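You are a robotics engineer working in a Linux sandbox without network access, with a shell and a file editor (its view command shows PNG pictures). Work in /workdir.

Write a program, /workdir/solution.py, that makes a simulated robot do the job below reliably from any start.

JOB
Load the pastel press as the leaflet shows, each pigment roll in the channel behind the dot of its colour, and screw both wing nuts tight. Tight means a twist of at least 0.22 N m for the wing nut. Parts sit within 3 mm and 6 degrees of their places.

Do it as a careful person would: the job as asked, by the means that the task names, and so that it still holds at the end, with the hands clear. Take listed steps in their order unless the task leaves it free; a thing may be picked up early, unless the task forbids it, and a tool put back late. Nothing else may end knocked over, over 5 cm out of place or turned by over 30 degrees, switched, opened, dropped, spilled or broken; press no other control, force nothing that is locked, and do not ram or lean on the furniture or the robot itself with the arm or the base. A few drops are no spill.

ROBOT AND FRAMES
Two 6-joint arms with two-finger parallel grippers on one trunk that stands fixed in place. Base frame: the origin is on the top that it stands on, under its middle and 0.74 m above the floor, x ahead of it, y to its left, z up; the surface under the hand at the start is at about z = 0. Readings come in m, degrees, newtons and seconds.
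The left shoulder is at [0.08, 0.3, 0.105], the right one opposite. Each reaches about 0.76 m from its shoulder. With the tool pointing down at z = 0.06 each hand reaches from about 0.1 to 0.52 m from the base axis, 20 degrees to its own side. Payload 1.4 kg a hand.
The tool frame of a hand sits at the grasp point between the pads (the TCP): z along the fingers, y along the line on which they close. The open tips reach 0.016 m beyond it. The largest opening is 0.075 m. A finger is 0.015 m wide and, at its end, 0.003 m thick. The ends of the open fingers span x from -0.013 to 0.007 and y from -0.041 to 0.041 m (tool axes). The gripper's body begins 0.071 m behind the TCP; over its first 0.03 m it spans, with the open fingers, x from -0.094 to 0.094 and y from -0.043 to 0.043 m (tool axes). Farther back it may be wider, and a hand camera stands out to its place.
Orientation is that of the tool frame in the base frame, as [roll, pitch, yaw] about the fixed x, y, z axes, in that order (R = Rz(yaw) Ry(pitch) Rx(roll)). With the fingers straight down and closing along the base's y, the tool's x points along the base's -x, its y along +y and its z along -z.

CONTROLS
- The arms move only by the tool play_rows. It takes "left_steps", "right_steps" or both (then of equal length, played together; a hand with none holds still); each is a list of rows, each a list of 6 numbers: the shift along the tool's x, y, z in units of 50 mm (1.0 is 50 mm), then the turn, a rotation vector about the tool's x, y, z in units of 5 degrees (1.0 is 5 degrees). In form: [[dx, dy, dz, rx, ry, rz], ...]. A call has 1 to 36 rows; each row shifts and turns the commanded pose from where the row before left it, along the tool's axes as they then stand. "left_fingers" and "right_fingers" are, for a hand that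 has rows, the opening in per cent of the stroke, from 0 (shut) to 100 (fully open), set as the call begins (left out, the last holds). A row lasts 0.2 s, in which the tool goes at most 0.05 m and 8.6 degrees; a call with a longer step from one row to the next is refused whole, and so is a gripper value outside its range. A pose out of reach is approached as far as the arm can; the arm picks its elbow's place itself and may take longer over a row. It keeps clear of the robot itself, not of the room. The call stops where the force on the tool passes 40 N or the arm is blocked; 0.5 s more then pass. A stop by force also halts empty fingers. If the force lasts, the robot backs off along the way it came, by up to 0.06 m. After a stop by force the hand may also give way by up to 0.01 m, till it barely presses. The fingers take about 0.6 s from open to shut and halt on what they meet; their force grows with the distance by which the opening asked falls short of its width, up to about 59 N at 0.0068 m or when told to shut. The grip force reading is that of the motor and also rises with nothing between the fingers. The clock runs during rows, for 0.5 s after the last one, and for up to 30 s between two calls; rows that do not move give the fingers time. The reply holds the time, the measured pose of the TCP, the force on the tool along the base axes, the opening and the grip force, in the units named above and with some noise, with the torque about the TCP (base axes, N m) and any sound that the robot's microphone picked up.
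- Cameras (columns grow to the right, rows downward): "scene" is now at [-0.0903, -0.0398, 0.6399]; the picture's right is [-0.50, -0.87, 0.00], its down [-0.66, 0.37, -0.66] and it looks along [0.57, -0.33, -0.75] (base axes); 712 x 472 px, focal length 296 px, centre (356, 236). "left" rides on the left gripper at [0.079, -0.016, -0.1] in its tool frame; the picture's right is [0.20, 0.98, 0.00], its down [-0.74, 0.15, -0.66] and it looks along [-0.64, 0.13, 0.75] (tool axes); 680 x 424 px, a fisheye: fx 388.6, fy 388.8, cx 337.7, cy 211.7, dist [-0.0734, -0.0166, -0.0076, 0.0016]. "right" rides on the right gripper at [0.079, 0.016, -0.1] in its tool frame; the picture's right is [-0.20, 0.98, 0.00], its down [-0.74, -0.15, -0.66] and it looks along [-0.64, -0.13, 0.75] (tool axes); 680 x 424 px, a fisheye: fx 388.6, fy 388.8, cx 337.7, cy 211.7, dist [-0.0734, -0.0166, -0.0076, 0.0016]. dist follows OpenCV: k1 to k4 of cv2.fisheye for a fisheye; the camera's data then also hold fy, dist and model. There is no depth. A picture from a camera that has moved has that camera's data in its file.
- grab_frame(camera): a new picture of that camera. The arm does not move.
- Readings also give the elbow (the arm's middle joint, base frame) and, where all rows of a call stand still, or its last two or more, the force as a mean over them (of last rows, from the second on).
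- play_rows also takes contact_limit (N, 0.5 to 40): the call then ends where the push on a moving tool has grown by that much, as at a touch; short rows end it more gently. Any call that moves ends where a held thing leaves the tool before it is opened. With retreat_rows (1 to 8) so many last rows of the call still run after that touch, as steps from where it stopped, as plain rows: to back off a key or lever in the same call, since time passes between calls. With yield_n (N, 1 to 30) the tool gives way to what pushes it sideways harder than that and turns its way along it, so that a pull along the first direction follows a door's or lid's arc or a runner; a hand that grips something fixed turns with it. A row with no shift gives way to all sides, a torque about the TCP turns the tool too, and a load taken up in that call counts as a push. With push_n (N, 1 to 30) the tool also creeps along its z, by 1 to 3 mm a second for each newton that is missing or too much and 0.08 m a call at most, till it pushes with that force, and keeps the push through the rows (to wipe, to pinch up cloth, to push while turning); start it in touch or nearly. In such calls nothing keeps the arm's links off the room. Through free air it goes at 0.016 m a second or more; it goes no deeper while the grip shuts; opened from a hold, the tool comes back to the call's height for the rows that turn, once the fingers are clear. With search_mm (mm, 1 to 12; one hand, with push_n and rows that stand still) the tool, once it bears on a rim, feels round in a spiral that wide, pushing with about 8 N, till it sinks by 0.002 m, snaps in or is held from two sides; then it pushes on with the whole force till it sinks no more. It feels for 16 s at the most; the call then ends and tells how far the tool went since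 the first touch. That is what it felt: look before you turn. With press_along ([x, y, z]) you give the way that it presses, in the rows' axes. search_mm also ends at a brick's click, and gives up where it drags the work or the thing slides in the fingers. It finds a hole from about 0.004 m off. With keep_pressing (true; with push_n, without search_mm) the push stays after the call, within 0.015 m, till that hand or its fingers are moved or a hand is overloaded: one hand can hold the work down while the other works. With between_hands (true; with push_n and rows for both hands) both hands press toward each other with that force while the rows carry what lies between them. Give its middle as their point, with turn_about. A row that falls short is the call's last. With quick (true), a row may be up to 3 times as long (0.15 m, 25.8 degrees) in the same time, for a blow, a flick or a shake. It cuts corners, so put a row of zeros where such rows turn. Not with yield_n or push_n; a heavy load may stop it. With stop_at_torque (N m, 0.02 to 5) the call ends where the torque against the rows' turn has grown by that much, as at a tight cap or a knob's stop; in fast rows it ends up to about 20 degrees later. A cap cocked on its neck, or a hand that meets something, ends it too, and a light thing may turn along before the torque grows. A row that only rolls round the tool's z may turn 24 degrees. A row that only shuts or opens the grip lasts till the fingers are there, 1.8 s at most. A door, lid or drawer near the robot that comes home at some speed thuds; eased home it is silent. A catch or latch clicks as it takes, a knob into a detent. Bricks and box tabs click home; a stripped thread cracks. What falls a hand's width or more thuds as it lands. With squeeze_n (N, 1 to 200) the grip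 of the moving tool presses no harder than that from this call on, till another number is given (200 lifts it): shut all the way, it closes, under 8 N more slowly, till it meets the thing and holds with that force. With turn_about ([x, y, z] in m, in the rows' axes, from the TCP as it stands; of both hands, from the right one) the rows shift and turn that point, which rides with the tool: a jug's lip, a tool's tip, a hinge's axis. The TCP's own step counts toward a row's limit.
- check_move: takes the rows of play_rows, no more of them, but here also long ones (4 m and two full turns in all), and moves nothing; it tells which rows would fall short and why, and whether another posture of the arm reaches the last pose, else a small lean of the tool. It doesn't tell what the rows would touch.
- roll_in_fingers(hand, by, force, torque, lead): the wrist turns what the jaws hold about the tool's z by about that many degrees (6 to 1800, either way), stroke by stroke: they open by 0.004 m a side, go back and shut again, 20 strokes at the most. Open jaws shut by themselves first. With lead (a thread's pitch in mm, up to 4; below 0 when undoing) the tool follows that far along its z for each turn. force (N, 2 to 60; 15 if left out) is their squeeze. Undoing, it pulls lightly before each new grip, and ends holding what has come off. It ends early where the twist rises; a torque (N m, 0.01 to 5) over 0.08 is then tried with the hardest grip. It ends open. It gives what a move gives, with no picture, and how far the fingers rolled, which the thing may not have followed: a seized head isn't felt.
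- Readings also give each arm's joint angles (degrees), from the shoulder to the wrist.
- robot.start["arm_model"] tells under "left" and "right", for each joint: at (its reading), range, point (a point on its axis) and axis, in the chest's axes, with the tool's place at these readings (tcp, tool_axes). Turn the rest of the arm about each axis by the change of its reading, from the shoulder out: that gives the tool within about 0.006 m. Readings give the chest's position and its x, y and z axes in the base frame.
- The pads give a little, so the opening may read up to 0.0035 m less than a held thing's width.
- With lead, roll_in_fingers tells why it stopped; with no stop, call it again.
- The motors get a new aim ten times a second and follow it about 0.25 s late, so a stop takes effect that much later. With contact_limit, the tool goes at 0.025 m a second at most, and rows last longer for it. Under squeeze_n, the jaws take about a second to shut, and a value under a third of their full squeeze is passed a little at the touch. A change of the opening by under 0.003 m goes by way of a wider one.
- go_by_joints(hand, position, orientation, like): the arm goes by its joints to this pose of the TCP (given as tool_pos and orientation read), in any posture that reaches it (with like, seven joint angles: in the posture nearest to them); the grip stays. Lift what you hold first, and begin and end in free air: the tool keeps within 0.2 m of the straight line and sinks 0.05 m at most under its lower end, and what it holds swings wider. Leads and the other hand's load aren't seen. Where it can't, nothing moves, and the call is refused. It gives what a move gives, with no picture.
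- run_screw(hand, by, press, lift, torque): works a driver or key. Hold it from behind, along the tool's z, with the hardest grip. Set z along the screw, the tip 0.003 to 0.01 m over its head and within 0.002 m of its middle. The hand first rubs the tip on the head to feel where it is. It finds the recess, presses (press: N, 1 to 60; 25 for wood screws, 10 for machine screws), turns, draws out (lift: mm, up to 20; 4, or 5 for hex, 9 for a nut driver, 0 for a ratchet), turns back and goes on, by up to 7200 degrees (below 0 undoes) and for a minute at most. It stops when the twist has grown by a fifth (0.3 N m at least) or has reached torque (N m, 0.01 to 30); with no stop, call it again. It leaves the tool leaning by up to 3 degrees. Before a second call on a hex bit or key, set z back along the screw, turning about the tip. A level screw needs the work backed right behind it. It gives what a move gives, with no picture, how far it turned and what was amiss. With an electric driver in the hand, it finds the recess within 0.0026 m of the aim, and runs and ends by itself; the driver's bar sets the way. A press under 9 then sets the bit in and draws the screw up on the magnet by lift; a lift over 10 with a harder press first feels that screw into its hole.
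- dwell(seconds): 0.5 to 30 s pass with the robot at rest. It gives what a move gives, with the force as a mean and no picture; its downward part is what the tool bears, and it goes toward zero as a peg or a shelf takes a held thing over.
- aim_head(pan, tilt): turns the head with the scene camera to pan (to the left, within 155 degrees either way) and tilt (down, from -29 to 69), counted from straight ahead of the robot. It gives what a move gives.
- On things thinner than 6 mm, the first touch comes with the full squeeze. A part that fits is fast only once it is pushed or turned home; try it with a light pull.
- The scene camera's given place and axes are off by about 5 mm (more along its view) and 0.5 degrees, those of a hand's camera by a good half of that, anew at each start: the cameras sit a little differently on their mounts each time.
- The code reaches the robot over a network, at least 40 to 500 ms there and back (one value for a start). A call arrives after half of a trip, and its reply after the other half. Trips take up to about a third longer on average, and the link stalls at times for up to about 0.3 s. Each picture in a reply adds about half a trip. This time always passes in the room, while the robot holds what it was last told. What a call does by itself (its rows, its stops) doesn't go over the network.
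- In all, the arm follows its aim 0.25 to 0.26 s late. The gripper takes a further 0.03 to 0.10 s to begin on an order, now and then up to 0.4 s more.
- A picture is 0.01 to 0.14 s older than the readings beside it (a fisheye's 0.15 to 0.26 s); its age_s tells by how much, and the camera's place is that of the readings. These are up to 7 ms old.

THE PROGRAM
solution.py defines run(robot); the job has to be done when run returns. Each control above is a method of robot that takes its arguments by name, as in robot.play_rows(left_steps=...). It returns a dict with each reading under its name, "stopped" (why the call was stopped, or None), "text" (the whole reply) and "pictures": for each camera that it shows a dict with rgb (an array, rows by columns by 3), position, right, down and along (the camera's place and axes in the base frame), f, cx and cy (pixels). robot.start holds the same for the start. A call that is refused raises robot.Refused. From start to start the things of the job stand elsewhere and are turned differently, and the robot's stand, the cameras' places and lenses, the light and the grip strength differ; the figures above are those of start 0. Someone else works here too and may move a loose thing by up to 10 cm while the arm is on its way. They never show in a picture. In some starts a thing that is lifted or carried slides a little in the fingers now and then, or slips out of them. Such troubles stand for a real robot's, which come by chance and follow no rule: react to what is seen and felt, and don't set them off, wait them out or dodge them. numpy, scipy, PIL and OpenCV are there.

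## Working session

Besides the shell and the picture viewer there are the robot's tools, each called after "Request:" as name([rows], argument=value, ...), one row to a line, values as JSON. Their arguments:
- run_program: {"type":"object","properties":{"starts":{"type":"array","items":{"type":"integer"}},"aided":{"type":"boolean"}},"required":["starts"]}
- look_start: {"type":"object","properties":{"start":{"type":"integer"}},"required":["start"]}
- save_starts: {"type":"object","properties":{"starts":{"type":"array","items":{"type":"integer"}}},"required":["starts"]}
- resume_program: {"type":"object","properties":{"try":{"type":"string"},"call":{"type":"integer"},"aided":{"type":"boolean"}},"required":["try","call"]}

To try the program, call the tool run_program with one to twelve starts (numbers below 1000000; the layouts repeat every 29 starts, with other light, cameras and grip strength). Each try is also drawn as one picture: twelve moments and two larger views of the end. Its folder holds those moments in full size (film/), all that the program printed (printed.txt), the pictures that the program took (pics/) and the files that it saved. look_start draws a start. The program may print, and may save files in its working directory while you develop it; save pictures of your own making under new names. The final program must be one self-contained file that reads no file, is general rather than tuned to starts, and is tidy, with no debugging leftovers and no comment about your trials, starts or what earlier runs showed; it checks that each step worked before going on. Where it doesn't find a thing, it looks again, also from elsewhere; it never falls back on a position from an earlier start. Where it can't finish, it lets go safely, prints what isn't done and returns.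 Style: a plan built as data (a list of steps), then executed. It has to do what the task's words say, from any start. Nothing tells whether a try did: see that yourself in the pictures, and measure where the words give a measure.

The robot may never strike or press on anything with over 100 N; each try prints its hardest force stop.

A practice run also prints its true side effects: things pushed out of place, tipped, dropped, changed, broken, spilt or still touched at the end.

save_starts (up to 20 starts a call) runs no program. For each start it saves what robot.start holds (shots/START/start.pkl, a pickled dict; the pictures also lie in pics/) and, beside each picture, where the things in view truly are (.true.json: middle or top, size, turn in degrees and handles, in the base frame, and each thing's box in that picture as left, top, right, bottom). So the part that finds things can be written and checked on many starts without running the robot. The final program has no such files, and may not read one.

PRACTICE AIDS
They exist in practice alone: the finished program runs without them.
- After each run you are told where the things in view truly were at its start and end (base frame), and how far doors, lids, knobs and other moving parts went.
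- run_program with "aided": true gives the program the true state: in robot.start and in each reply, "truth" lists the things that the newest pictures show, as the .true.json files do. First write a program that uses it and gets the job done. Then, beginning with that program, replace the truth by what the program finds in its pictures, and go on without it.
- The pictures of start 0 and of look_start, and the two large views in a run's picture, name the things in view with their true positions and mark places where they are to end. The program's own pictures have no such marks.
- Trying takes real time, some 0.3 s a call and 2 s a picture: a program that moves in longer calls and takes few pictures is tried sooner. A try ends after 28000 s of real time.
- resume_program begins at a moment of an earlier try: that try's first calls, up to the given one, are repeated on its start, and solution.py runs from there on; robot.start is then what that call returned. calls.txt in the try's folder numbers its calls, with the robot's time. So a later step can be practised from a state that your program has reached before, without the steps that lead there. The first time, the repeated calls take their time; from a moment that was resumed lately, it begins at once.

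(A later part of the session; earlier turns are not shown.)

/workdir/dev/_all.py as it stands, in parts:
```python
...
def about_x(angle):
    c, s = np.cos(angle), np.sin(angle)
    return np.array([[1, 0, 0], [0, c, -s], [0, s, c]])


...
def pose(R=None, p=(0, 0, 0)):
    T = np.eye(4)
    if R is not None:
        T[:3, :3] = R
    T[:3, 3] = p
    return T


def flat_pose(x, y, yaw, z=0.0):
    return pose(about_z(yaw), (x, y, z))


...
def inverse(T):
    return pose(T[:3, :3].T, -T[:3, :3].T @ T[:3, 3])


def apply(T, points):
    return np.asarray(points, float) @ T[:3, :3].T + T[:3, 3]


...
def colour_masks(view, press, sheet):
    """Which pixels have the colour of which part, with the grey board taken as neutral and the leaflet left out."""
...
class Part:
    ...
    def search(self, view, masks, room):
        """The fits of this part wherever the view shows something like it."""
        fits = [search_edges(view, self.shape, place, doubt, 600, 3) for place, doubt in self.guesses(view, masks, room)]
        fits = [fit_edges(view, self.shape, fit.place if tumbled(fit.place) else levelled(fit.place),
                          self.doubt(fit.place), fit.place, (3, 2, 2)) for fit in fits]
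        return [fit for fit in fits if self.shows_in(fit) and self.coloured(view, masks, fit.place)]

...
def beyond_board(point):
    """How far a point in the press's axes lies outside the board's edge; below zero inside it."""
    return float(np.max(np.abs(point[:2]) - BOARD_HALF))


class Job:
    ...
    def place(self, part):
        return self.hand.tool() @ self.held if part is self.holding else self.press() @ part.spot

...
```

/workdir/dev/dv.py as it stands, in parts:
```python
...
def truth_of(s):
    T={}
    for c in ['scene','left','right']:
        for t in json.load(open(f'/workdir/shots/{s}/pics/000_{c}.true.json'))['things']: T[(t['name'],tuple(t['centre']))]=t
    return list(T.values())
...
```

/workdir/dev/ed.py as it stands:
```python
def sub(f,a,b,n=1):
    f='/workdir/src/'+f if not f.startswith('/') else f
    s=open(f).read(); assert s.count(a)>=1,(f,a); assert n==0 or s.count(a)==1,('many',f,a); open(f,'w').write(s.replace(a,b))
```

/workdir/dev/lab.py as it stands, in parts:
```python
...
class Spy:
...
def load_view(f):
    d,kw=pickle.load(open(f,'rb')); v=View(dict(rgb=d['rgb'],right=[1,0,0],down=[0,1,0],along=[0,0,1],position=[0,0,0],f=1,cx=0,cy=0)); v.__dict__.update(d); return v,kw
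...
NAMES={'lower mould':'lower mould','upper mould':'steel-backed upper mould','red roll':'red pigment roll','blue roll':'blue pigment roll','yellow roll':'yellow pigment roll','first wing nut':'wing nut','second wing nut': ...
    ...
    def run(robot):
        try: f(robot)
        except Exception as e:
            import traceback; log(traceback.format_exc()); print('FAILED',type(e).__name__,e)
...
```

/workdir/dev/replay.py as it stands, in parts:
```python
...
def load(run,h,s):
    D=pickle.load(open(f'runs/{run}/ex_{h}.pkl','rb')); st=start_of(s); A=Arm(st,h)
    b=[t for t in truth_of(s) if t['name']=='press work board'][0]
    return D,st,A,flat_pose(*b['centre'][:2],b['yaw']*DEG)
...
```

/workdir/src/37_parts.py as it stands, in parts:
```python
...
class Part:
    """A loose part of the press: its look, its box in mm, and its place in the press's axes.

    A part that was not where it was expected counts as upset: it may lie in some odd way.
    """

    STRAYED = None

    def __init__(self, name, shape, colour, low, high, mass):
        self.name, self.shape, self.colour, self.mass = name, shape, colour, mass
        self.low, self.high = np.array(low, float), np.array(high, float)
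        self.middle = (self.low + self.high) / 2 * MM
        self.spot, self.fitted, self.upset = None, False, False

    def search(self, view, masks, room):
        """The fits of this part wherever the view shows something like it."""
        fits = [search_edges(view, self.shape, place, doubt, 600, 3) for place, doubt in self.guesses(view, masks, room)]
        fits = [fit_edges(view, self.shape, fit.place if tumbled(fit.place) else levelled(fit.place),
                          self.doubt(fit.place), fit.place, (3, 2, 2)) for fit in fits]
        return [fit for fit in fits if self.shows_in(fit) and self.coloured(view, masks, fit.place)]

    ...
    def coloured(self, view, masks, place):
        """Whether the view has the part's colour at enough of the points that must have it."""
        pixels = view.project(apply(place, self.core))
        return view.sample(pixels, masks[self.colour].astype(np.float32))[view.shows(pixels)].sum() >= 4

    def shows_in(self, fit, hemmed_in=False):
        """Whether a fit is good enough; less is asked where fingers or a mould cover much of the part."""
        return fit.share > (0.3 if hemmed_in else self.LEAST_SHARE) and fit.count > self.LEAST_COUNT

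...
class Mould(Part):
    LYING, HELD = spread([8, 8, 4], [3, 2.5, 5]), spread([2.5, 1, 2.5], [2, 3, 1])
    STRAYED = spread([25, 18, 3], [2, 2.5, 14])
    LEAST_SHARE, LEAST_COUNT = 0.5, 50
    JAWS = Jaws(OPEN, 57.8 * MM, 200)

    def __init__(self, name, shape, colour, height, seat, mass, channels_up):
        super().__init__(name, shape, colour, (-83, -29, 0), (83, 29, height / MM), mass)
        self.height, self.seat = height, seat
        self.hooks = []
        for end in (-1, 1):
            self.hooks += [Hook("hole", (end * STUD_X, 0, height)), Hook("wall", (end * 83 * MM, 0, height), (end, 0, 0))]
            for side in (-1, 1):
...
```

View /workdir/v/a.png

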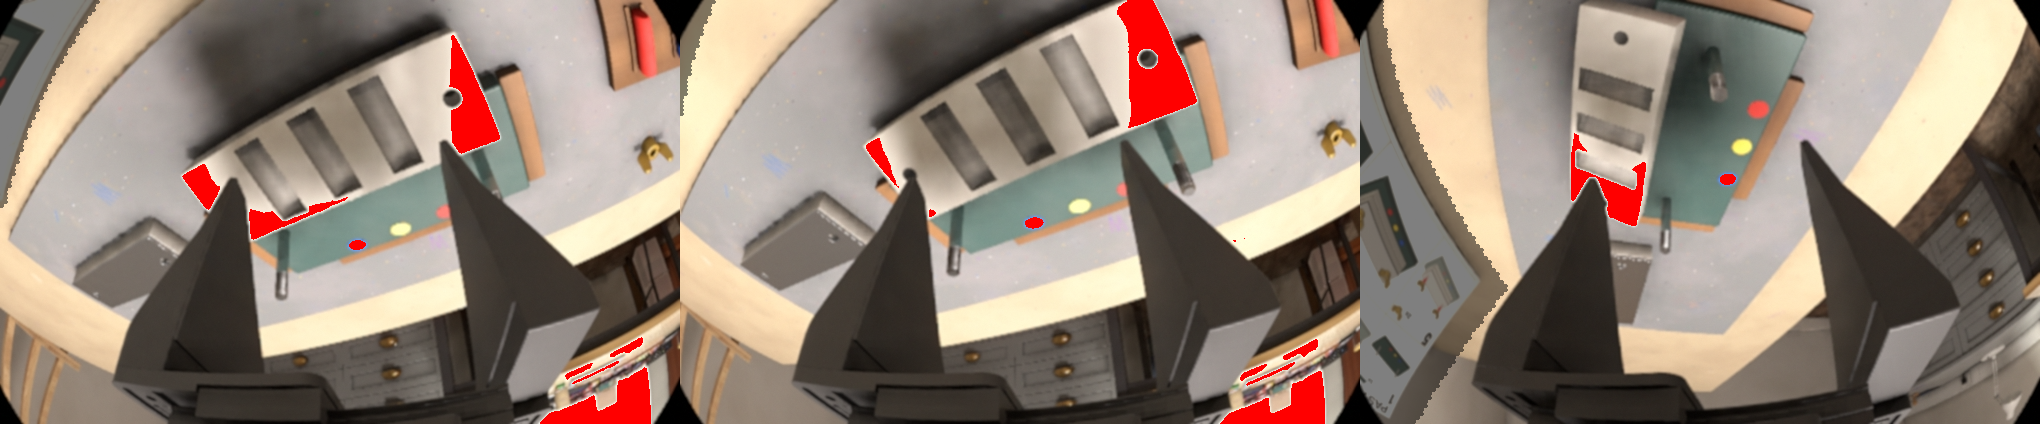

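```bash
cd /workdir/dev; nproc; cat > t3.py <<'E'
from lab import *
from multiprocessing import Pool
def one(run):
    cv2.setNumThreads(1)
    s=int(run.split('start')[1]); out=[]
    job=pickle.load(open(f'/workdir/ck/{s}_s5.pkl','rb'))[2][0]
    for f in sorted(glob.glob(run+'/views/00[23]?.pkl')):
        v,kw=load_view(f)
        if not (kw['tag'].startswith('found') or kw['tag']=='survey'): continue
        b=kw['truth']['press work board'][0]; C=kw['press']@inverse(flat_pose(*b['centre'][:2],b['yaw']*DEG))
        sheet=kw['press']@kw['leaflet']@pose(about_x(SHEET_SLANT))
        m=colour_masks(v,kw['press'],sheet); v.blocks=[(sheet,SHEET_BOX[0]*MM,SHEET_BOX[1]*MM)]
        for part in (job.lower,job.upper):
          ts=[t for t in truth_of(s%29) if t['name']==NAMES[part.name]]+kw['truth'].get(NAMES[part.name],[])
          for up in (False,True):
            part.upset=up
            for fit in part.search(v,m,job.room):
                if beyond_board(apply(inverse(kw['press']), fit.place[:3, 3])) >= 0.12: continue
                e=min(np.linalg.norm(apply(C,t['centre'])-apply(fit.place,part.middle))/MM for t in ts)
                out.append((s,os.path.basename(f)[:4],part.name,up,round(fit.share,2),fit.count,round(e)))
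    return out
with Pool(4) as p: R=sum(p.map(one,sorted(glob.glob('/workdir/runs/052_start*')+glob.glob('/workdir/runs/048_start*'))),[])
for name in ('lower mould','upper mould'):
    print(name,'starts found',len({r[0] for r in R if r[2]==name and not r[3] and r[6]<30}))
    print(' false',[r for r in R if r[2]==name and r[6]>=30])
E
time python t3.py
```

```text
2
lower mould starts found 24
 false [(272, '0022', 'lower mould', True, 0.51, 100, 41), (295, '0022', 'lower mould', True, 0.53, 126, 30), (307, '0022', 'lower mould', True, 0.52, 139, 33), (307, '0024', 'lower mould', True, 0.52, 94, 60), (310, '0022', 'lower mould', True, 0.56, 89, 57)]
upper mould starts found 24
 false [(261, '0027', 'upper mould', True, 0.58, 55, 537), (261, '0027', 'upper mould', True, 0.55, 53, 537), (261, '0027', 'upper mould', True, 0.53, 51, 537), (261, '0027', 'upper mould', True, 0.53, 54, 537), (263, '0022', 'upper mould', True, 0.6, 106, 36), (263, '0022', 'upper mould', True, 0.61, 105, 40), (263, '0024', 'upper mould', False, 0.55, 89, 31), (263, '0024', 'upper mould', True, 0.55, 89, 31), (263, '0024', 'upper mould', True, 0.55, 81, 34), (263, '0024', 'upper mould', True, 0.58, 75, 58), (263, '0024', 'upper mould', True, 0.6, 73, 57), (263, '0024', 'upper mould', True, 0.59, 88, 112), (263, '0024', 'upper mould', True, 0.53, 61, 60), (263, '0024', 'upper mould', True, 0.54, 86, 111), (265, '0022', 'upper mould', True, 0.63, 101, 42), (265, '0022', 'upper mould', True, 0.73, 100, 52), (265, '0022', 'upper mould', True, 0.58, 128, 33), (267, '0034', 'upper mould', True, 0.56, 59, 550), (272, '0026', 'upper mould', False, 0.52, 160, 599), (272, '0026', 'upper mould', True, 0.52, 160, 599), (272, '0026', 'upper mould', True, 0.52, 157, 615), (272, '0026', 'upper mould', True, 0.5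, 168, 617), (272, '0026', 'upper mould', True, 0.55, 170, 617), (272, '0026', 'upper mould', True, 0.52, 160, 602), (273, '0024', 'upper mould', True, 0.62, 64, 33), (273, '0024', 'upper mould', True, 0.6, 67, 80), (273, '0024', 'upper mould', True, 0.62, 67, 72), (273, '0024', 'upper mould', True, 0.54, 79, 39), (275, '0022', 'upper mould', True, 0.6, 90, 36), (275, '0022', 'upper mould', True, 0.53, 110, 46), (275, '0022', 'upper mould', True, 0.71, 85, 58), (276, '0022', 'upper mould', True, 0.61, 143, 35), (276, '0022', 'upper mould', True, 0.65, 94, 43), (276, '0024', 'upper mould', False, 0.53, 60, 620), (276, '0024', 'upper mould', True, 0.53, 60, 620), (276, '0024', 'upper mould', True, 0.52, 76, 609), (290, '0024', 'upper mould', False, 0.59, 53, 536), (290, '0024', 'upper mould', True, 0.59, 53, 536), (290, '0024', 'upper mould', True, 0.55, 55, 537), (290, '0024', 'upper mould', True, 0.57, 56, 537), (298, '0022', 'upper mould', True, 0.51, 122, 49), (305, '0024', 'upper mould', False, 0.6, 53, 617), (305, '0024', 'upper mould', True, 0.6, 53, 617), (305, '0024', 'upper mould', True, 0.59, 54, 618), (305, '0024', 'upper mould', True, 0.59, 55, 617), (305, '0024', 'upper mould', True, 0.57, 55, 618), (307, '0022', 'upper mould', False, 0.52, 90, 40), (307, '0022', 'upper mould', True, 0.52, 90, 40), (307, '0022', 'upper mould', True, 0.57, 79, 49), (310, '0024', 'upper mould', False, 0.59, 59, 518), (310, '0024', 'upper mould', True, 0.59, 59, 518), (310, '0024', 'upper mould', True, 0.62, 56, 517), (310, '0024', 'upper mould', True, 0.51, 84, 504), (310, '0024', 'upper mould', True, 0.59, 60, 518), (310, '0024', 'upper mould', True, 0.61, 57, 518), (310, '0024', 'upper mould', True, 0.52, 77, 505), (311, '0025', 'upper mould', True, 0.51, 131, 47), (311, '0027',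 'upper mould', True, 0.53, 119, 87), (311, '0027', 'upper mould', True, 0.61, 100, 36), (313, '0022', 'upper mould', True, 0.63, 154, 32), (316, '0028', 'upper mould', False, 0.51, 110, 41), (316, '0028', 'upper mould', True, 0.51, 110, 41), (316, '0030', 'upper mould', True, 0.51, 188, 604), (317, '0022', 'upper mould', True, 0.62, 117, 44), (317, '0024', 'upper mould', False, 0.53, 67, 435), (317, '0024', 'upper mould', False, 0.6, 62, 31), (317, '0024', 'upper mould', True, 0.53, 67, 435), (317, '0024', 'upper mould', True, 0.6, 62, 31), (317, '0024', 'upper mould', True, 0.55, 62, 51), (317, '0024', 'upper mould', True, 0.71, 55, 92), (317, '0024', 'upper mould', True, 0.56, 63, 51), (317, '0024', 'upper mould', True, 0.61, 60, 91), (317, '0024', 'upper mould', True, 0.66, 53, 93), (317, '0024', 'upper mould', True, 0.66, 56, 46), (317, '0024', 'upper mould', True, 0.63, 59, 92)]
real	1m39.950s
user	3m8.778s
sys	0m5.852s
```

```bash
cd /workdir; cat > /tmp/e.py <<'E'
from ed import sub
sub('37_parts.py','''    STRAYED = None

    def __init__(self, name, shape, colour, low''','''    STRAYED, SURE_SHARE = None, 0

    def __init__(self, name, shape, colour, low''')
sub('37_parts.py','''        return [fit for fit in fits if self.shows_in(fit) and self.coloured(view, masks, fit.place)]''',
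'''        return [fit for fit in fits if self.shows_in(fit) and fit.share > self.SURE_SHARE and self.coloured(view, masks, fit.place)]''')
sub('37_parts.py','''    LEAST_SHARE, LEAST_COUNT = 0.5, 50
''','''    LEAST_SHARE, SURE_SHARE, LEAST_COUNT = 0.5, 0.64, 50
''')
E
PYTHONPATH=dev python /tmp/e.py; cat dev/build.py; cat src/00_head.py src/75_rolls.py
```

```text
"""concatenate src into solution.py without the DEV lines"""
import glob,re,sys,ast
text=''.join(open(f).read() for f in sorted(glob.glob('/workdir/src/*.py')))
text=''.join(l for l in text.splitlines(True) if not l.lstrip().startswith('DEV('))
text=re.sub(r'\n{4,}','\n\n\n',text).rstrip()+'\n'
ast.parse(text); assert 'DEV' not in text
open(sys.argv[1] if len(sys.argv)>1 else '/workdir/solution.py','w').write(text); print(len(text.splitlines()),'lines')
"""Load the pastel press: lower mould, three pigment rolls, upper mould, two wing nuts.

The arm's readings are some millimetres and degrees off, so the working hand first calibrates
itself against the press with its own camera, and every part is placed by what that camera sees.
Lengths are in metres and angles in radians unless a name or a comment says otherwise.
"""
from contextlib import suppress
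from dataclasses import dataclass
from functools import cache, cached_property, partial
from heapq import heappop, heappush
from itertools import count, groupby, product
from typing import NamedTuple

import cv2
import numpy as np
from scipy.optimize import least_squares
from scipy.spatial.transform import Rotation

MM = 0.001
DEG = np.pi / 180
UP = np.array([0.0, 0.0, 1.0])


class Trouble(Exception):
    """A step did not work."""


class Stop(Trouble):
    """The robot ended a move early."""


# ------------------------------------------------------------------------------------ geometry

def rotation(vector):
    return cv2.Rodrigues(np.asarray(vector, float))[0]


def rotation_vector(R):
    w = np.array([R[2, 1] - R[1, 2], R[0, 2] - R[2, 0], R[1, 0] - R[0, 1]]) / 2
    sine = np.linalg.norm(w)
    angle = np.arctan2(sine, (np.trace(R) - 1) / 2)
    if angle > 3.1:
        return cv2.Rodrigues(R)[0].ravel()
    return w * (angle / sine if sine > 1e-9 else 1.0)


def about_x(angle):
    c, s = np.cos(angle), np.sin(angle)
    return np.array([[1, 0, 0], [0, c, -s], [0, s, c]])


def about_y(angle):
    c, s = np.cos(angle), np.sin(angle)
    return np.array([[c, 0, s], [0, 1, 0], [-s, 0, c]])


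def about_z(angle):
    c, s = np.cos(angle), np.sin(angle)
    return np.array([[c, -s, 0], [s, c, 0], [0, 0, 1]])


def pose(R=None, p=(0, 0, 0)):
    T = np.eye(4)
    if R is not None:
        T[:3, :3] = R
    T[:3, 3] = p
    return T


def flat_pose(x, y, yaw, z=0.0):
    return pose(about_z(yaw), (x, y, z))


def shift(x=0.0, y=0.0, z=0.0):
    return pose(None, (x, y, z))


def inverse(T):
    return pose(T[:3, :3].T, -T[:3, :3].T @ T[:3, 3])


def apply(T, points):
    return np.asarray(points, float) @ T[:3, :3].T + T[:3, 3]


def twist(six):
    """The pose of a shift (first three numbers) and a rotation vector (last three)."""
    return pose(rotation(six[3:]), six[:3])


def untwist(T):
    return np.concatenate([T[:3, 3], rotation_vector(T[:3, :3])])


def between(A, B, part):
    return A @ twist(untwist(inverse(A) @ B) * part)


def raised(T, height):
    return shift(z=height) @ T


def squared_up(M):
    u, _, vt = np.linalg.svd(np.asarray(M, float))
    return u @ vt


def unit(v):
    v = np.asarray(v, float)
    return v / (np.linalg.norm(v, axis=-1, keepdims=True) + 1e-12)


def cross(a, b):
    return np.array([a[1] * b[2] - a[2] * b[1], a[2] * b[0] - a[0] * b[2], a[0] * b[1] - a[1] * b[0]])


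def wrap(angle, period=2 * np.pi):
    return (angle + period / 2) % period - period / 2


def yaw_of(T):
    return np.arctan2(T[1, 0], T[0, 0])


def tilt_of(T):
    return np.arccos(np.clip(T[2, 2], -1, 1))


def levelled(place):
    return flat_pose(*place[:2, 3], yaw_of(place), place[2, 3])


def spread(shifts_mm, turns_deg):
    """The covariance of a pose with these standard deviations along and about its axes."""
    return np.diag(np.concatenate([np.multiply(shifts_mm, MM), np.multiply(turns_deg, DEG)]) ** 2)


def pointing(heading, lean=0.0, roll=0.0):
    """Tool axes: fingers down but leaning towards `heading`, then rolled about themselves."""
    return about_z(heading) @ about_y(-lean) @ np.diag([-1.0, 1.0, -1.0]) @ about_z(roll)


# --------------------------------------------------------------------------------------- rolls

ROLL_GRASPS = [pose(pointing(0, lean * DEG)) @ shift(z=-back * MM)
               for back in (12.5, 17) for lean in (15, 5, 25, -5, 35, -15, 45)]


def read_dots(job):
    """Tell from the dots on the bed which channel takes which colour."""
    channels = np.array([-1, 0, 1]) * CHANNEL_PITCH
    for turn in np.array([0, 25, -25]) * DEG:
        view = look_at(job, apply(job.press(), (0, DOT_Y, BED_TOP)), 0.22, turn)
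        if view is None:
            continue
        pixels = view.project(apply(job.press(), grid(channels, DOT_Y, BED_TOP)))
        red, green, blue = (view.sample(pixels, image).ravel() for image in log_colours(view, 1.5))
        tints = {"red": red - green, "yellow": green - blue, "blue": blue - red}
        job.channels = {colour: channels[tint.argmax()] for colour, tint in tints.items()}
        DEV(job, None, "dots", **tints)
        if view.shows(pixels).all() and len(set(job.channels.values())) == 3 and all(
                tint.max() - np.median(tint) > 0.15 for tint in tints.values()):
            return
    raise Trouble("the dots on the bed do not show")


def channel_of(job, roll):
    """Where a roll belongs."""
    return facing_out(job.hand, job.press() @ shift(job.channels[roll.colour], 0, job.upper.seat))


def lies_in_channel(job, roll):
    ends = apply(inverse(channel_of(job, roll)) @ job.place(roll), grid(0, (-0.02, 0.02), 0))
    DEV(job, None, "in channel", off=ends / MM)
    return np.abs(np.abs(ends) - (0, 0.02, 0)).max() < 3.5 * MM


def lay_roll(job):
    """Of the rolls still to go, take the one with most room round it and lay it in its channel."""
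    hand, waiting = job.hand, [roll for roll in job.rolls if not roll.fitted]
    for roll in waiting:
        if roll.spot is None:
            locate(job, roll)
    roll = max(waiting, key=lambda roll: clearest_grasp(job, roll, ROLL_GRASPS)[0])
    locate(job, roll)
    if not lies_in_channel(job, roll):
        merit, grasp = clearest_grasp(job, roll, ROLL_GRASPS)
        free_merit, free_grasp = clearest_grasp(job, roll, ROLL_GRASPS, LEAFLET)
        if merit < min(0, free_merit - 3 * MM) and make_way(job, [job.place(roll) @ free_grasp]):
            merit, grasp = clearest_grasp(job, roll, ROLL_GRASPS)
        DEV(job, None, "grasp " + roll.name, merit=merit / MM, lean=180 - tilt_of(grasp) / DEG)
        pick(job, roll, lambda place: place @ grasp, (35 * MM, 15 * MM), roll.JAWS)
        check_hold(job, hand.look())
        set_in_channel(job, roll)
    job.note(roll, channel_of(job, roll))
    roll.fitted = True


def check_rolls(job):
    """Look at all three channels once more, and lay anew what is not in its own."""
    view = look_at(job, apply(job.press(), job.upper.seat * UP), 0.2)
    for roll in job.rolls:
        roll.fitted = view is not None and job.track(roll, view, Roll.LYING / 4) and lies_in_channel(job, roll)
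        if roll.fitted:
            job.note(roll, channel_of(job, roll))
    while not all(roll.fitted for roll in job.rolls):
        lay_roll(job)


def set_in_channel(job, roll):
    hand = job.hand

    def at(height, spin):
        return raised(channel_of(job, roll), height) @ spin @ inverse(job.held)

    def merit(spin):
        room = min(hand.grasp_gap(at(height, spin), OPEN, (roll.name,)) for height in (12 * MM, 50 * MM))
        handy = pointing(yaw_of(channel_of(job, roll)), 20 * DEG)
        return min(room, 12 * MM) - 8 * MM * np.linalg.norm(rotation_vector(handy.T @ at(0, spin)[:3, :3]))
    spin = max((pose(about_z(flip) @ about_y(turn)) for flip in (0, np.pi) for turn in np.arange(0, 360, 5) * DEG), key=merit)
    DEV(job, None, "spin", merit=merit(spin) / MM, lean=180 - tilt_of(at(0, spin)) / DEG)
    hand.go(at(50 * MM, spin), margin=15 * MM)
    check_hold(job, job.look())
    hand.move(at(18 * MM, spin), 8 * MM)
    check_hold(job, job.look())
    touch = max(0.0, job.upper.seat - apply(at(0, spin), FINGER[:3] * MM)[:, 2].min())
    hand.arrive(at(max(touch + 4 * MM, 9 * MM), spin), 0.7 * MM, job.held[:3, 3])
    hand.move(at(touch - 5 * MM, spin), 2 * MM, free=False)
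    DEV(job, None, "roll down", miss=hand.miss(at(0, spin), job.held[:3, 3]), touch=touch / MM)
    let_go(job, 60 * MM)
    job.note(roll, channel_of(job, roll))
    if not job.track(roll, job.look(), spread([3, 3, 3], [4, 0.01, 4])) or not lies_in_channel(job, roll):
        raise Trouble(f"the {roll.name} does not lie in its channel")
```

```bash
cd /workdir; cat src/80_nuts.py
```

```text
# ---------------------------------------------------------------------------------------- nuts

PITCH = 1.25 * MM
OVER_WINGS = 28 * MM          # the fingertips pass over the wings this much higher than they grip
ROUND_WINGS = 55 * MM         # and clear them at this opening
WING_PLAY = 21 * DEG          # with the hub between the pads, the wings meet them at this angle
WRIST = 10.0                  # N m that the wrist gives for each radian by which it trails
SNUG, TIGHT = 0.35, 0.6       # N m: what a grip on the wings' ends can give, and what is aimed at


def on_stud(job, end, heading, height):
    """The place of a level nut on the axis of the stud at one end of the press."""
    return flat_pose(*apply(job.press(), (end * STUD_X, 0, 0))[:2], heading, height)


def turning_ranges(job, nut, end, heights, least_lean):
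    """The runs of headings over which the hand can work a nut, as (lean, lowest, highest); the handiest first."""
    hand, ranges = job.hand, []
    headings = hand.bearing(on_stud(job, end, 0, 0)[:3, 3]) + np.arange(-90, 91, 5) * DEG
    for lean in np.arange(least_lean, 61, 5) * DEG:
        def free(heading):
            targets = (on_stud(job, end, heading, height) @ tips_down(lean, 3 * MM) for height in heights)
            return all(hand.grasp_gap(target, ROUND_WINGS, (nut.name, ("stud", end))) > 6 * MM for target in targets)
        runs = [list(run) for ok, run in groupby(headings, free) if ok]
        ranges += [(lean, run[0], run[-1]) for run in runs if len(run) > 3]
    return sorted(ranges, key=lambda run: abs(run[0] - 30 * DEG) - min(run[2] - run[1], 160 * DEG))


def best_stroke(nut_yaw, ranges, firm):
    """The stroke that turns a nut farthest: lean, first and last heading, and how the wings stand to the first.

    Fingers that close with the wings about along them take the hub; with the wings about across
    they take the wings' ends. In between they would wedge, or turn the nut back. A `firm` stroke
    takes the hub if it can, since the fingers slip off the ends as the nut comes tight.
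    """
    options = []
    for rank, (lean, low, high) in enumerate(ranges):
        for first in np.arange(high, low + 9 * DEG, -2.5 * DEG):
            wings = (nut_yaw - first + 15 * DEG) % np.pi - 15 * DEG
            if wings < 55 * DEG or abs(wings - np.pi / 2) < 15 * DEG:
                gain = first - low + (wings - WING_PLAY if wings < 55 * DEG else 0)
                bonus = np.pi * (firm and wings < 55 * DEG and gain > 12 * DEG)
                options.append((gain + bonus - 2 * DEG * rank, lean, first, low, wings))
    if not options:
        raise Trouble("the hand cannot get a grip on a wing nut")
    return max(options)[1:]


def fit_on_stud(job, nut, end, view, yaw, heights):
    """The best fit of a nut on a stud, near one of these heights and turned any way."""
    job.screen(view, nut)
    places = [on_stud(job, end, yaw + turn, height) for turn, height in product(np.arange(4) * np.pi / 4, heights)]
    return best_fit(search_edges(view, nut_outline, place, spread([1.2, 1.2, 1.5], [0.5, 0.5, 20]), 300, 2) for place in places)


def see_on_stud(job, nut, end):
    """Measure how a nut on a stud is turned and how high it sits."""
    view, before = job.look(), job.place(nut)
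    fit = fit_on_stud(job, nut, end, view, yaw_of(before), [before[2, 3]])
    DEV(job, view, "on stud", [(nut_outline, fit.place)], fit=fit, now=untwist(inverse(levelled(before)) @ fit.place), z=fit.place[2, 3] / MM, yaw=yaw_of(fit.place) / DEG % 180)
    if fit.share < 0.5:
        nut.fitted = False
        raise Trouble(f"the {nut.name} does not show on its stud")
    job.note(nut, on_stud(job, end, yaw_of(fit.place), fit.place[2, 3]))


def is_on_stud(job, nut, end):
    """Look from several sides whether a nut that has been lost sight of near its stud sits on it."""
    top = on_stud(job, end, 0, STUD_TOP)[:3, 3]
    if nut.spot is not None and np.linalg.norm(job.place(nut)[:3, 3] - top) > 45 * MM:
        return False
    for turn in np.array([0, 25, -25]) * DEG:
        view = look_at(job, top, 0.18, turn)
        if view is not None:
            fit = fit_on_stud(job, nut, end, view, 0, np.linspace(NUT_SEAT, STUD_TOP - 2 * MM, 4))
            DEV(job, view, "is on stud", [(nut_outline, fit.place)], fit=fit, z=fit.place[2, 3] / MM, brass=nut.coloured(view, job.colours(view), fit.place))
            if nut.shows_in(fit) and nut.coloured(view, job.colours(view), fit.place):
                job.note(nut, on_stud(job, end, yaw_of(fit.place), fit.place[2, 3]))
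                return True
    return False


def free_spot(job, part):
    """A place on the board, within easy reach and near a part, that has room round it."""
    points = apply(job.press(), grid(np.arange(-330, 331, 15), np.arange(-105, 106, 15), 20) * MM)
    room = job.room.gaps(np.column_stack([points, np.zeros(len(points))]), ("table", "board", part.name))
    out, away = (np.linalg.norm(points[:, :2] - point[:2], axis=1) for point in (job.hand.arm.foot, job.place(part)[:3, 3]))
    return points[np.argmax(np.minimum(room, 50 * MM) - 0.5 * np.maximum(0, np.abs(out - 0.33) - 0.07) - 0.05 * away), :2]


def stand_up(job, nut):
    """Take a nut that has fallen over, or stands awkwardly, by the ends of its wings and set it upright at a free spot."""
    hand, jaws, spot = job.hand, nut.BY_WING_ENDS, free_spot(job, nut)
    corners, leans = np.vstack(NUT_BODIES) * MM, np.arange(-40, 61, 5) * DEG

    def astride(lean, side, place):
        wings = apply(place, (0, 0, 14 * MM))
        return flat_pose(*wings[:2], yaw_of(place) + side, apply(place, corners)[:, 2].min()) @ tips_down(lean, 1.5 * MM)

    def set_down(lean, heading, held):
        turned = pose(pointing(heading, lean))
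        lowest = min(apply(turned @ held, corners)[:, 2].min(), apply(turned, FINGER[:3] * MM)[:, 2].min())
        return shift(*spot - (turned @ held)[:2, 3], BOARD_TOP + 2 * MM - lowest) @ turned

    def room_at(target):
        return min(hand.grasp_gap(stage, jaws.opening, (nut.name,)) for stage in (raised(target, 2 * MM), raised(target, 30 * MM)))
    options = []
    ends = [(lean, swing) for lean in leans for swing in np.arange(-90, 91, 45) * DEG
            if room_at(pose(pointing(hand.bearing(spot) + swing, lean), (*spot, BOARD_TOP + 18 * MM))) > 0]
    for lean, side, askew in grid(leans, (-np.pi / 2, np.pi / 2), (0, -20 * DEG, 20 * DEG)):
        grasp = astride(lean, side + askew, job.place(nut))
        room, held = min(room_at(grasp), 6 * MM), inverse(grasp) @ job.place(nut)
        for last_lean, swing in ends if room > -8 * MM else ():
            tilt = tilt_of(set_down(last_lean, hand.bearing(spot) + swing, held) @ held)
            merit = 2 * room / MM - max(tilt / DEG, 15) / 2 - abs(swing) - abs(askew) / DEG
            options.append((merit, tilt, lean, side + askew, last_lean, swing))
    if not options:
        raise Trouble(f"the {nut.name} lies where it cannot be stood up")
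    merit, tilt, lean, side, last_lean, swing = max(options)
    DEV(job, None, "stand up", merit=merit, tilt=tilt / DEG, lean=lean / DEG, last=last_lean / DEG, swing=swing / DEG, spot_xy=spot)
    pick(job, nut, partial(astride, lean, side), (45 * MM, 22 * MM), jaws)
    target = set_down(last_lean, hand.bearing(spot) + swing, job.held)
    hand.go(raised(target, 25 * MM), margin=15 * MM)
    DEV(job, hand.look(), "tipped nut", [(nut_outline, job.place(nut))])
    hand.move(raised(target, -2 * MM), 3 * MM, free=False)
    let_go(job, 66 * MM)
    job.note(nut, flat_pose(*spot, yaw_of(job.place(nut)), BOARD_TOP))


def feel_for_stud(job, nut, end, pressed):
    """Press a held nut on a stud's top and slide it round in widening circles; tells whether it has sunk on."""
    hand, circle = job.hand, [about_z(turn)[:, 0] for turn in np.arange(1, 13) * 30 * DEG]
    hand.move(pressed, 1.5 * MM, free=False)
    sunk = max(STUD_TOP - 3 * MM, job.place(nut)[2, 3] - 2.5 * MM)
    for radius in np.arange(2.5, 8, 1.25) * MM:
        DEV(job, None, "nut down" if radius < 3 * MM else "  circled", now=untwist(inverse(on_stud(job, end, yaw_of(job.place(nut)), STUD_TOP)) @ job.place(nut)), F=hand.force())
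        if job.place(nut)[2, 3] < sunk:
            break
        hand.run([hand.arm.solve(shift(*radius * way) @ pressed)[0] for way in circle], free=False)
    off = (job.place(nut) - on_stud(job, end, 0, sunk))[:3, 3]
    return off[2] < 0 and np.linalg.norm(off[:2]) < 7 * MM


def start_nut(job, nut, end):
    """Pick up a nut, set it on a stud and give it its first turn."""
    hand = job.hand
    ranges = turning_ranges(job, nut, end, (STUD_TOP - 8 * MM, STUD_TOP + 15 * MM), -10)
    if not ranges:
        raise Trouble("the stud is out of the arm's reach")
    options = [(*clearest_grasp(job, nut, [tips_down(lean, 2 * MM)]), low, high) for lean, low, high in ranges]
    merit, grasp, low, high = max(options, key=lambda option: min(option[0], 5 * MM))
    DEV(job, None, "nut plan", merit=merit / MM, lean=180 - tilt_of(grasp) / DEG, span=(high - low) / DEG)
    if merit < -6 * MM:
        return stand_up(job, nut)
    flip = flat_pose(0, 0, np.pi * (grasp[0, 0] > 0))
    job.note(nut, job.place(nut) @ flip)
    grasp = flip @ grasp
    pick(job, nut, lambda place: levelled(place) @ grasp, (45 * MM, 22 * MM), nut.JAWS)
    check_hold(job, hand.look())

    def at(heading, height, aside=(0, 0)):
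        return on_stud(job, end, heading, STUD_TOP + height) @ shift(*aside) @ inverse(job.held)
    hand.go(hand.above(at(high, 0), 25 * MM), margin=15 * MM)
    check_hold(job, job.look())
    hand.move(at(high, 8 * MM), 5 * MM)
    for aside in PECKS:
        check_hold(job, job.look())
        hand.arrive(at(high, 3 * MM, aside), 0.5 * MM, job.held[:3, 3])
        if feel_for_stud(job, nut, end, at(high, -10 * MM, aside)):
            break
        hand.move(raised(hand.tool(), 12 * MM), 3 * MM, free=False)
        hand.move(at(high, 8 * MM), 3 * MM, free=False)
    else:
        raise Trouble(f"the {nut.name} does not go onto its stud")
    path = [hand.arm.solve(at(heading, -10 * MM))[0] for heading in np.linspace(high, low, 2 + int((high - low) / (6 * DEG)))]
    job.release()
    nut.fitted = True
    hand.run(path, free=False)
    job.note(nut, on_stud(job, end, low, STUD_TOP - 4.5 * MM))
    let_go(job, ROUND_WINGS, OVER_WINGS)


def stroke(job, nut, end, ranges, firm):
    """Grip a nut afresh and turn it on; gives the twist that it took."""
    hand = job.hand

    def at(heading):
        return on_stud(job, end, heading, max(job.place(nut)[2, 3], NUT_SEAT)) @ tips_down(lean, 3 * MM)

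    def turn(headings, **options):
        try:
            hand.run([hand.arm.solve(at(heading))[0] for heading in headings], free=False, **options)
        except Stop as stop:
            if "left the tool" in str(stop):
                return low, SNUG
            if "torque" not in str(stop):
                raise
            return headings[-1] + wrap(yaw_of(hand.tool() @ inverse(at(headings[-1])))), 0.0
        return headings[-1], -WRIST * hand.miss(at(headings[-1]))[5]
    lean, first, low, wings = best_stroke(yaw_of(job.place(nut)), ranges, firm)
    hand.go(hand.above(at(first), OVER_WINGS), ROUND_WINGS, 8 * MM)
    see_on_stud(job, nut, end)
    lean, first, low, wings = best_stroke(yaw_of(job.place(nut)), ranges, firm)
    over = hand.above(at(first), OVER_WINGS)
    if np.any(np.abs(hand.miss(over)) > np.repeat([8 * MM, 8 * DEG], 3)):
        hand.go(over, ROUND_WINGS, 8 * MM)
    hand.move(at(first), 7 * MM, free=False)
    by_hub, pace = wings < 55 * DEG, (3.5 if firm or job.place(nut)[2, 3] < NUT_SEAT + 2 * MM else 7.5) * DEG
    sweep = np.linspace(first, low, 2 + int((first - low) / pace))
    heading, twist_now = turn([first] * 2 + list(sweep), opening=0, stop_at_torque=SNUG)
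    DEV(job, None, "   swept", left=(heading - low) / DEG, twist=twist_now, T=hand.torque()[2], opening=hand.opening() / MM)
    while heading > low + 2 * DEG and twist_now < (TIGHT if by_hub else SNUG):
        heading, twist_now = turn(np.linspace(heading, max(low, heading - (6 if twist_now > 0.2 else 9) * DEG), 3)[1:])
        DEV(job, None, "   turn", left=(heading - low) / DEG, twist=twist_now, T=hand.torque()[2], opening=hand.opening() / MM)
    wings = WING_PLAY if by_hub and twist_now > 0.2 else min(wings, WING_PLAY) if by_hub else wings
    job.note(nut, on_stud(job, end, heading + wings, job.place(nut)[2, 3] - PITCH * (first - heading) / (2 * np.pi)))
    DEV(job, None, "stroke", lean=lean / DEG, wings=wings / DEG, turned=(first - heading) / DEG, twist=twist_now)
    let_go(job, ROUND_WINGS, OVER_WINGS)
    return twist_now


def tighten(job, nut, end):
    """Turn a nut on, stroke by stroke, till it is down and tight."""
    ranges, snug = turning_ranges(job, nut, end, (NUT_SEAT + 2 * MM, STUD_TOP + 10 * MM), 15), 0
    DEV(job, None, "ranges", ranges=np.array([(lean, high - low) for lean, low, high in ranges[:4]]) / DEG)
    for _ in range(100):
        twist_now = stroke(job, nut, end, ranges, snug > 0 or job.place(nut)[2, 3] < NUT_SEAT + 0.5 * MM)
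        snug = snug + 1 if twist_now >= SNUG else 0
        if twist_now > TIGHT or snug > 2:
            see_on_stud(job, nut, end)
            if job.place(nut)[2, 3] > NUT_SEAT + 2.5 * MM:
                raise Trouble(f"the {nut.name} binds before it is down")
            return
    raise Trouble(f"the {nut.name} does not come tight")


def fit_nut(job, nut, far):
    """Screw a nut tight on the stud that is farther from the arm, or on the nearer one."""
    end = int(np.sign(np.cos(yaw_of(job.press()) - job.hand.bearing(job.press()[:3, 3])))) * (1 if far else -1)
    bearing = job.hand.bearing(on_stud(job, end, 0, 0)[:3, 3])
    make_way(job, [on_stud(job, end, bearing + turn, NUT_SEAT) @ tips_down(40 * DEG, 0) for turn in (-20 * DEG, 0, 20 * DEG)])
    for _ in range(5):
        nut.fitted = nut.fitted or is_on_stud(job, nut, end)
        if nut.fitted:
            return tighten(job, nut, end)
        locate(job, nut)
        if tilt_of(job.place(nut)) > 40 * DEG:
            stand_up(job, nut)
        elif np.linalg.norm((job.place(nut) - on_stud(job, end, 0, 0))[:2, 3]) < 6 * MM:
            nut.fitted = True
        else:
            start_nut(job, nut, end)
    raise Trouble(f"the {nut.name} does not stay upright")
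```

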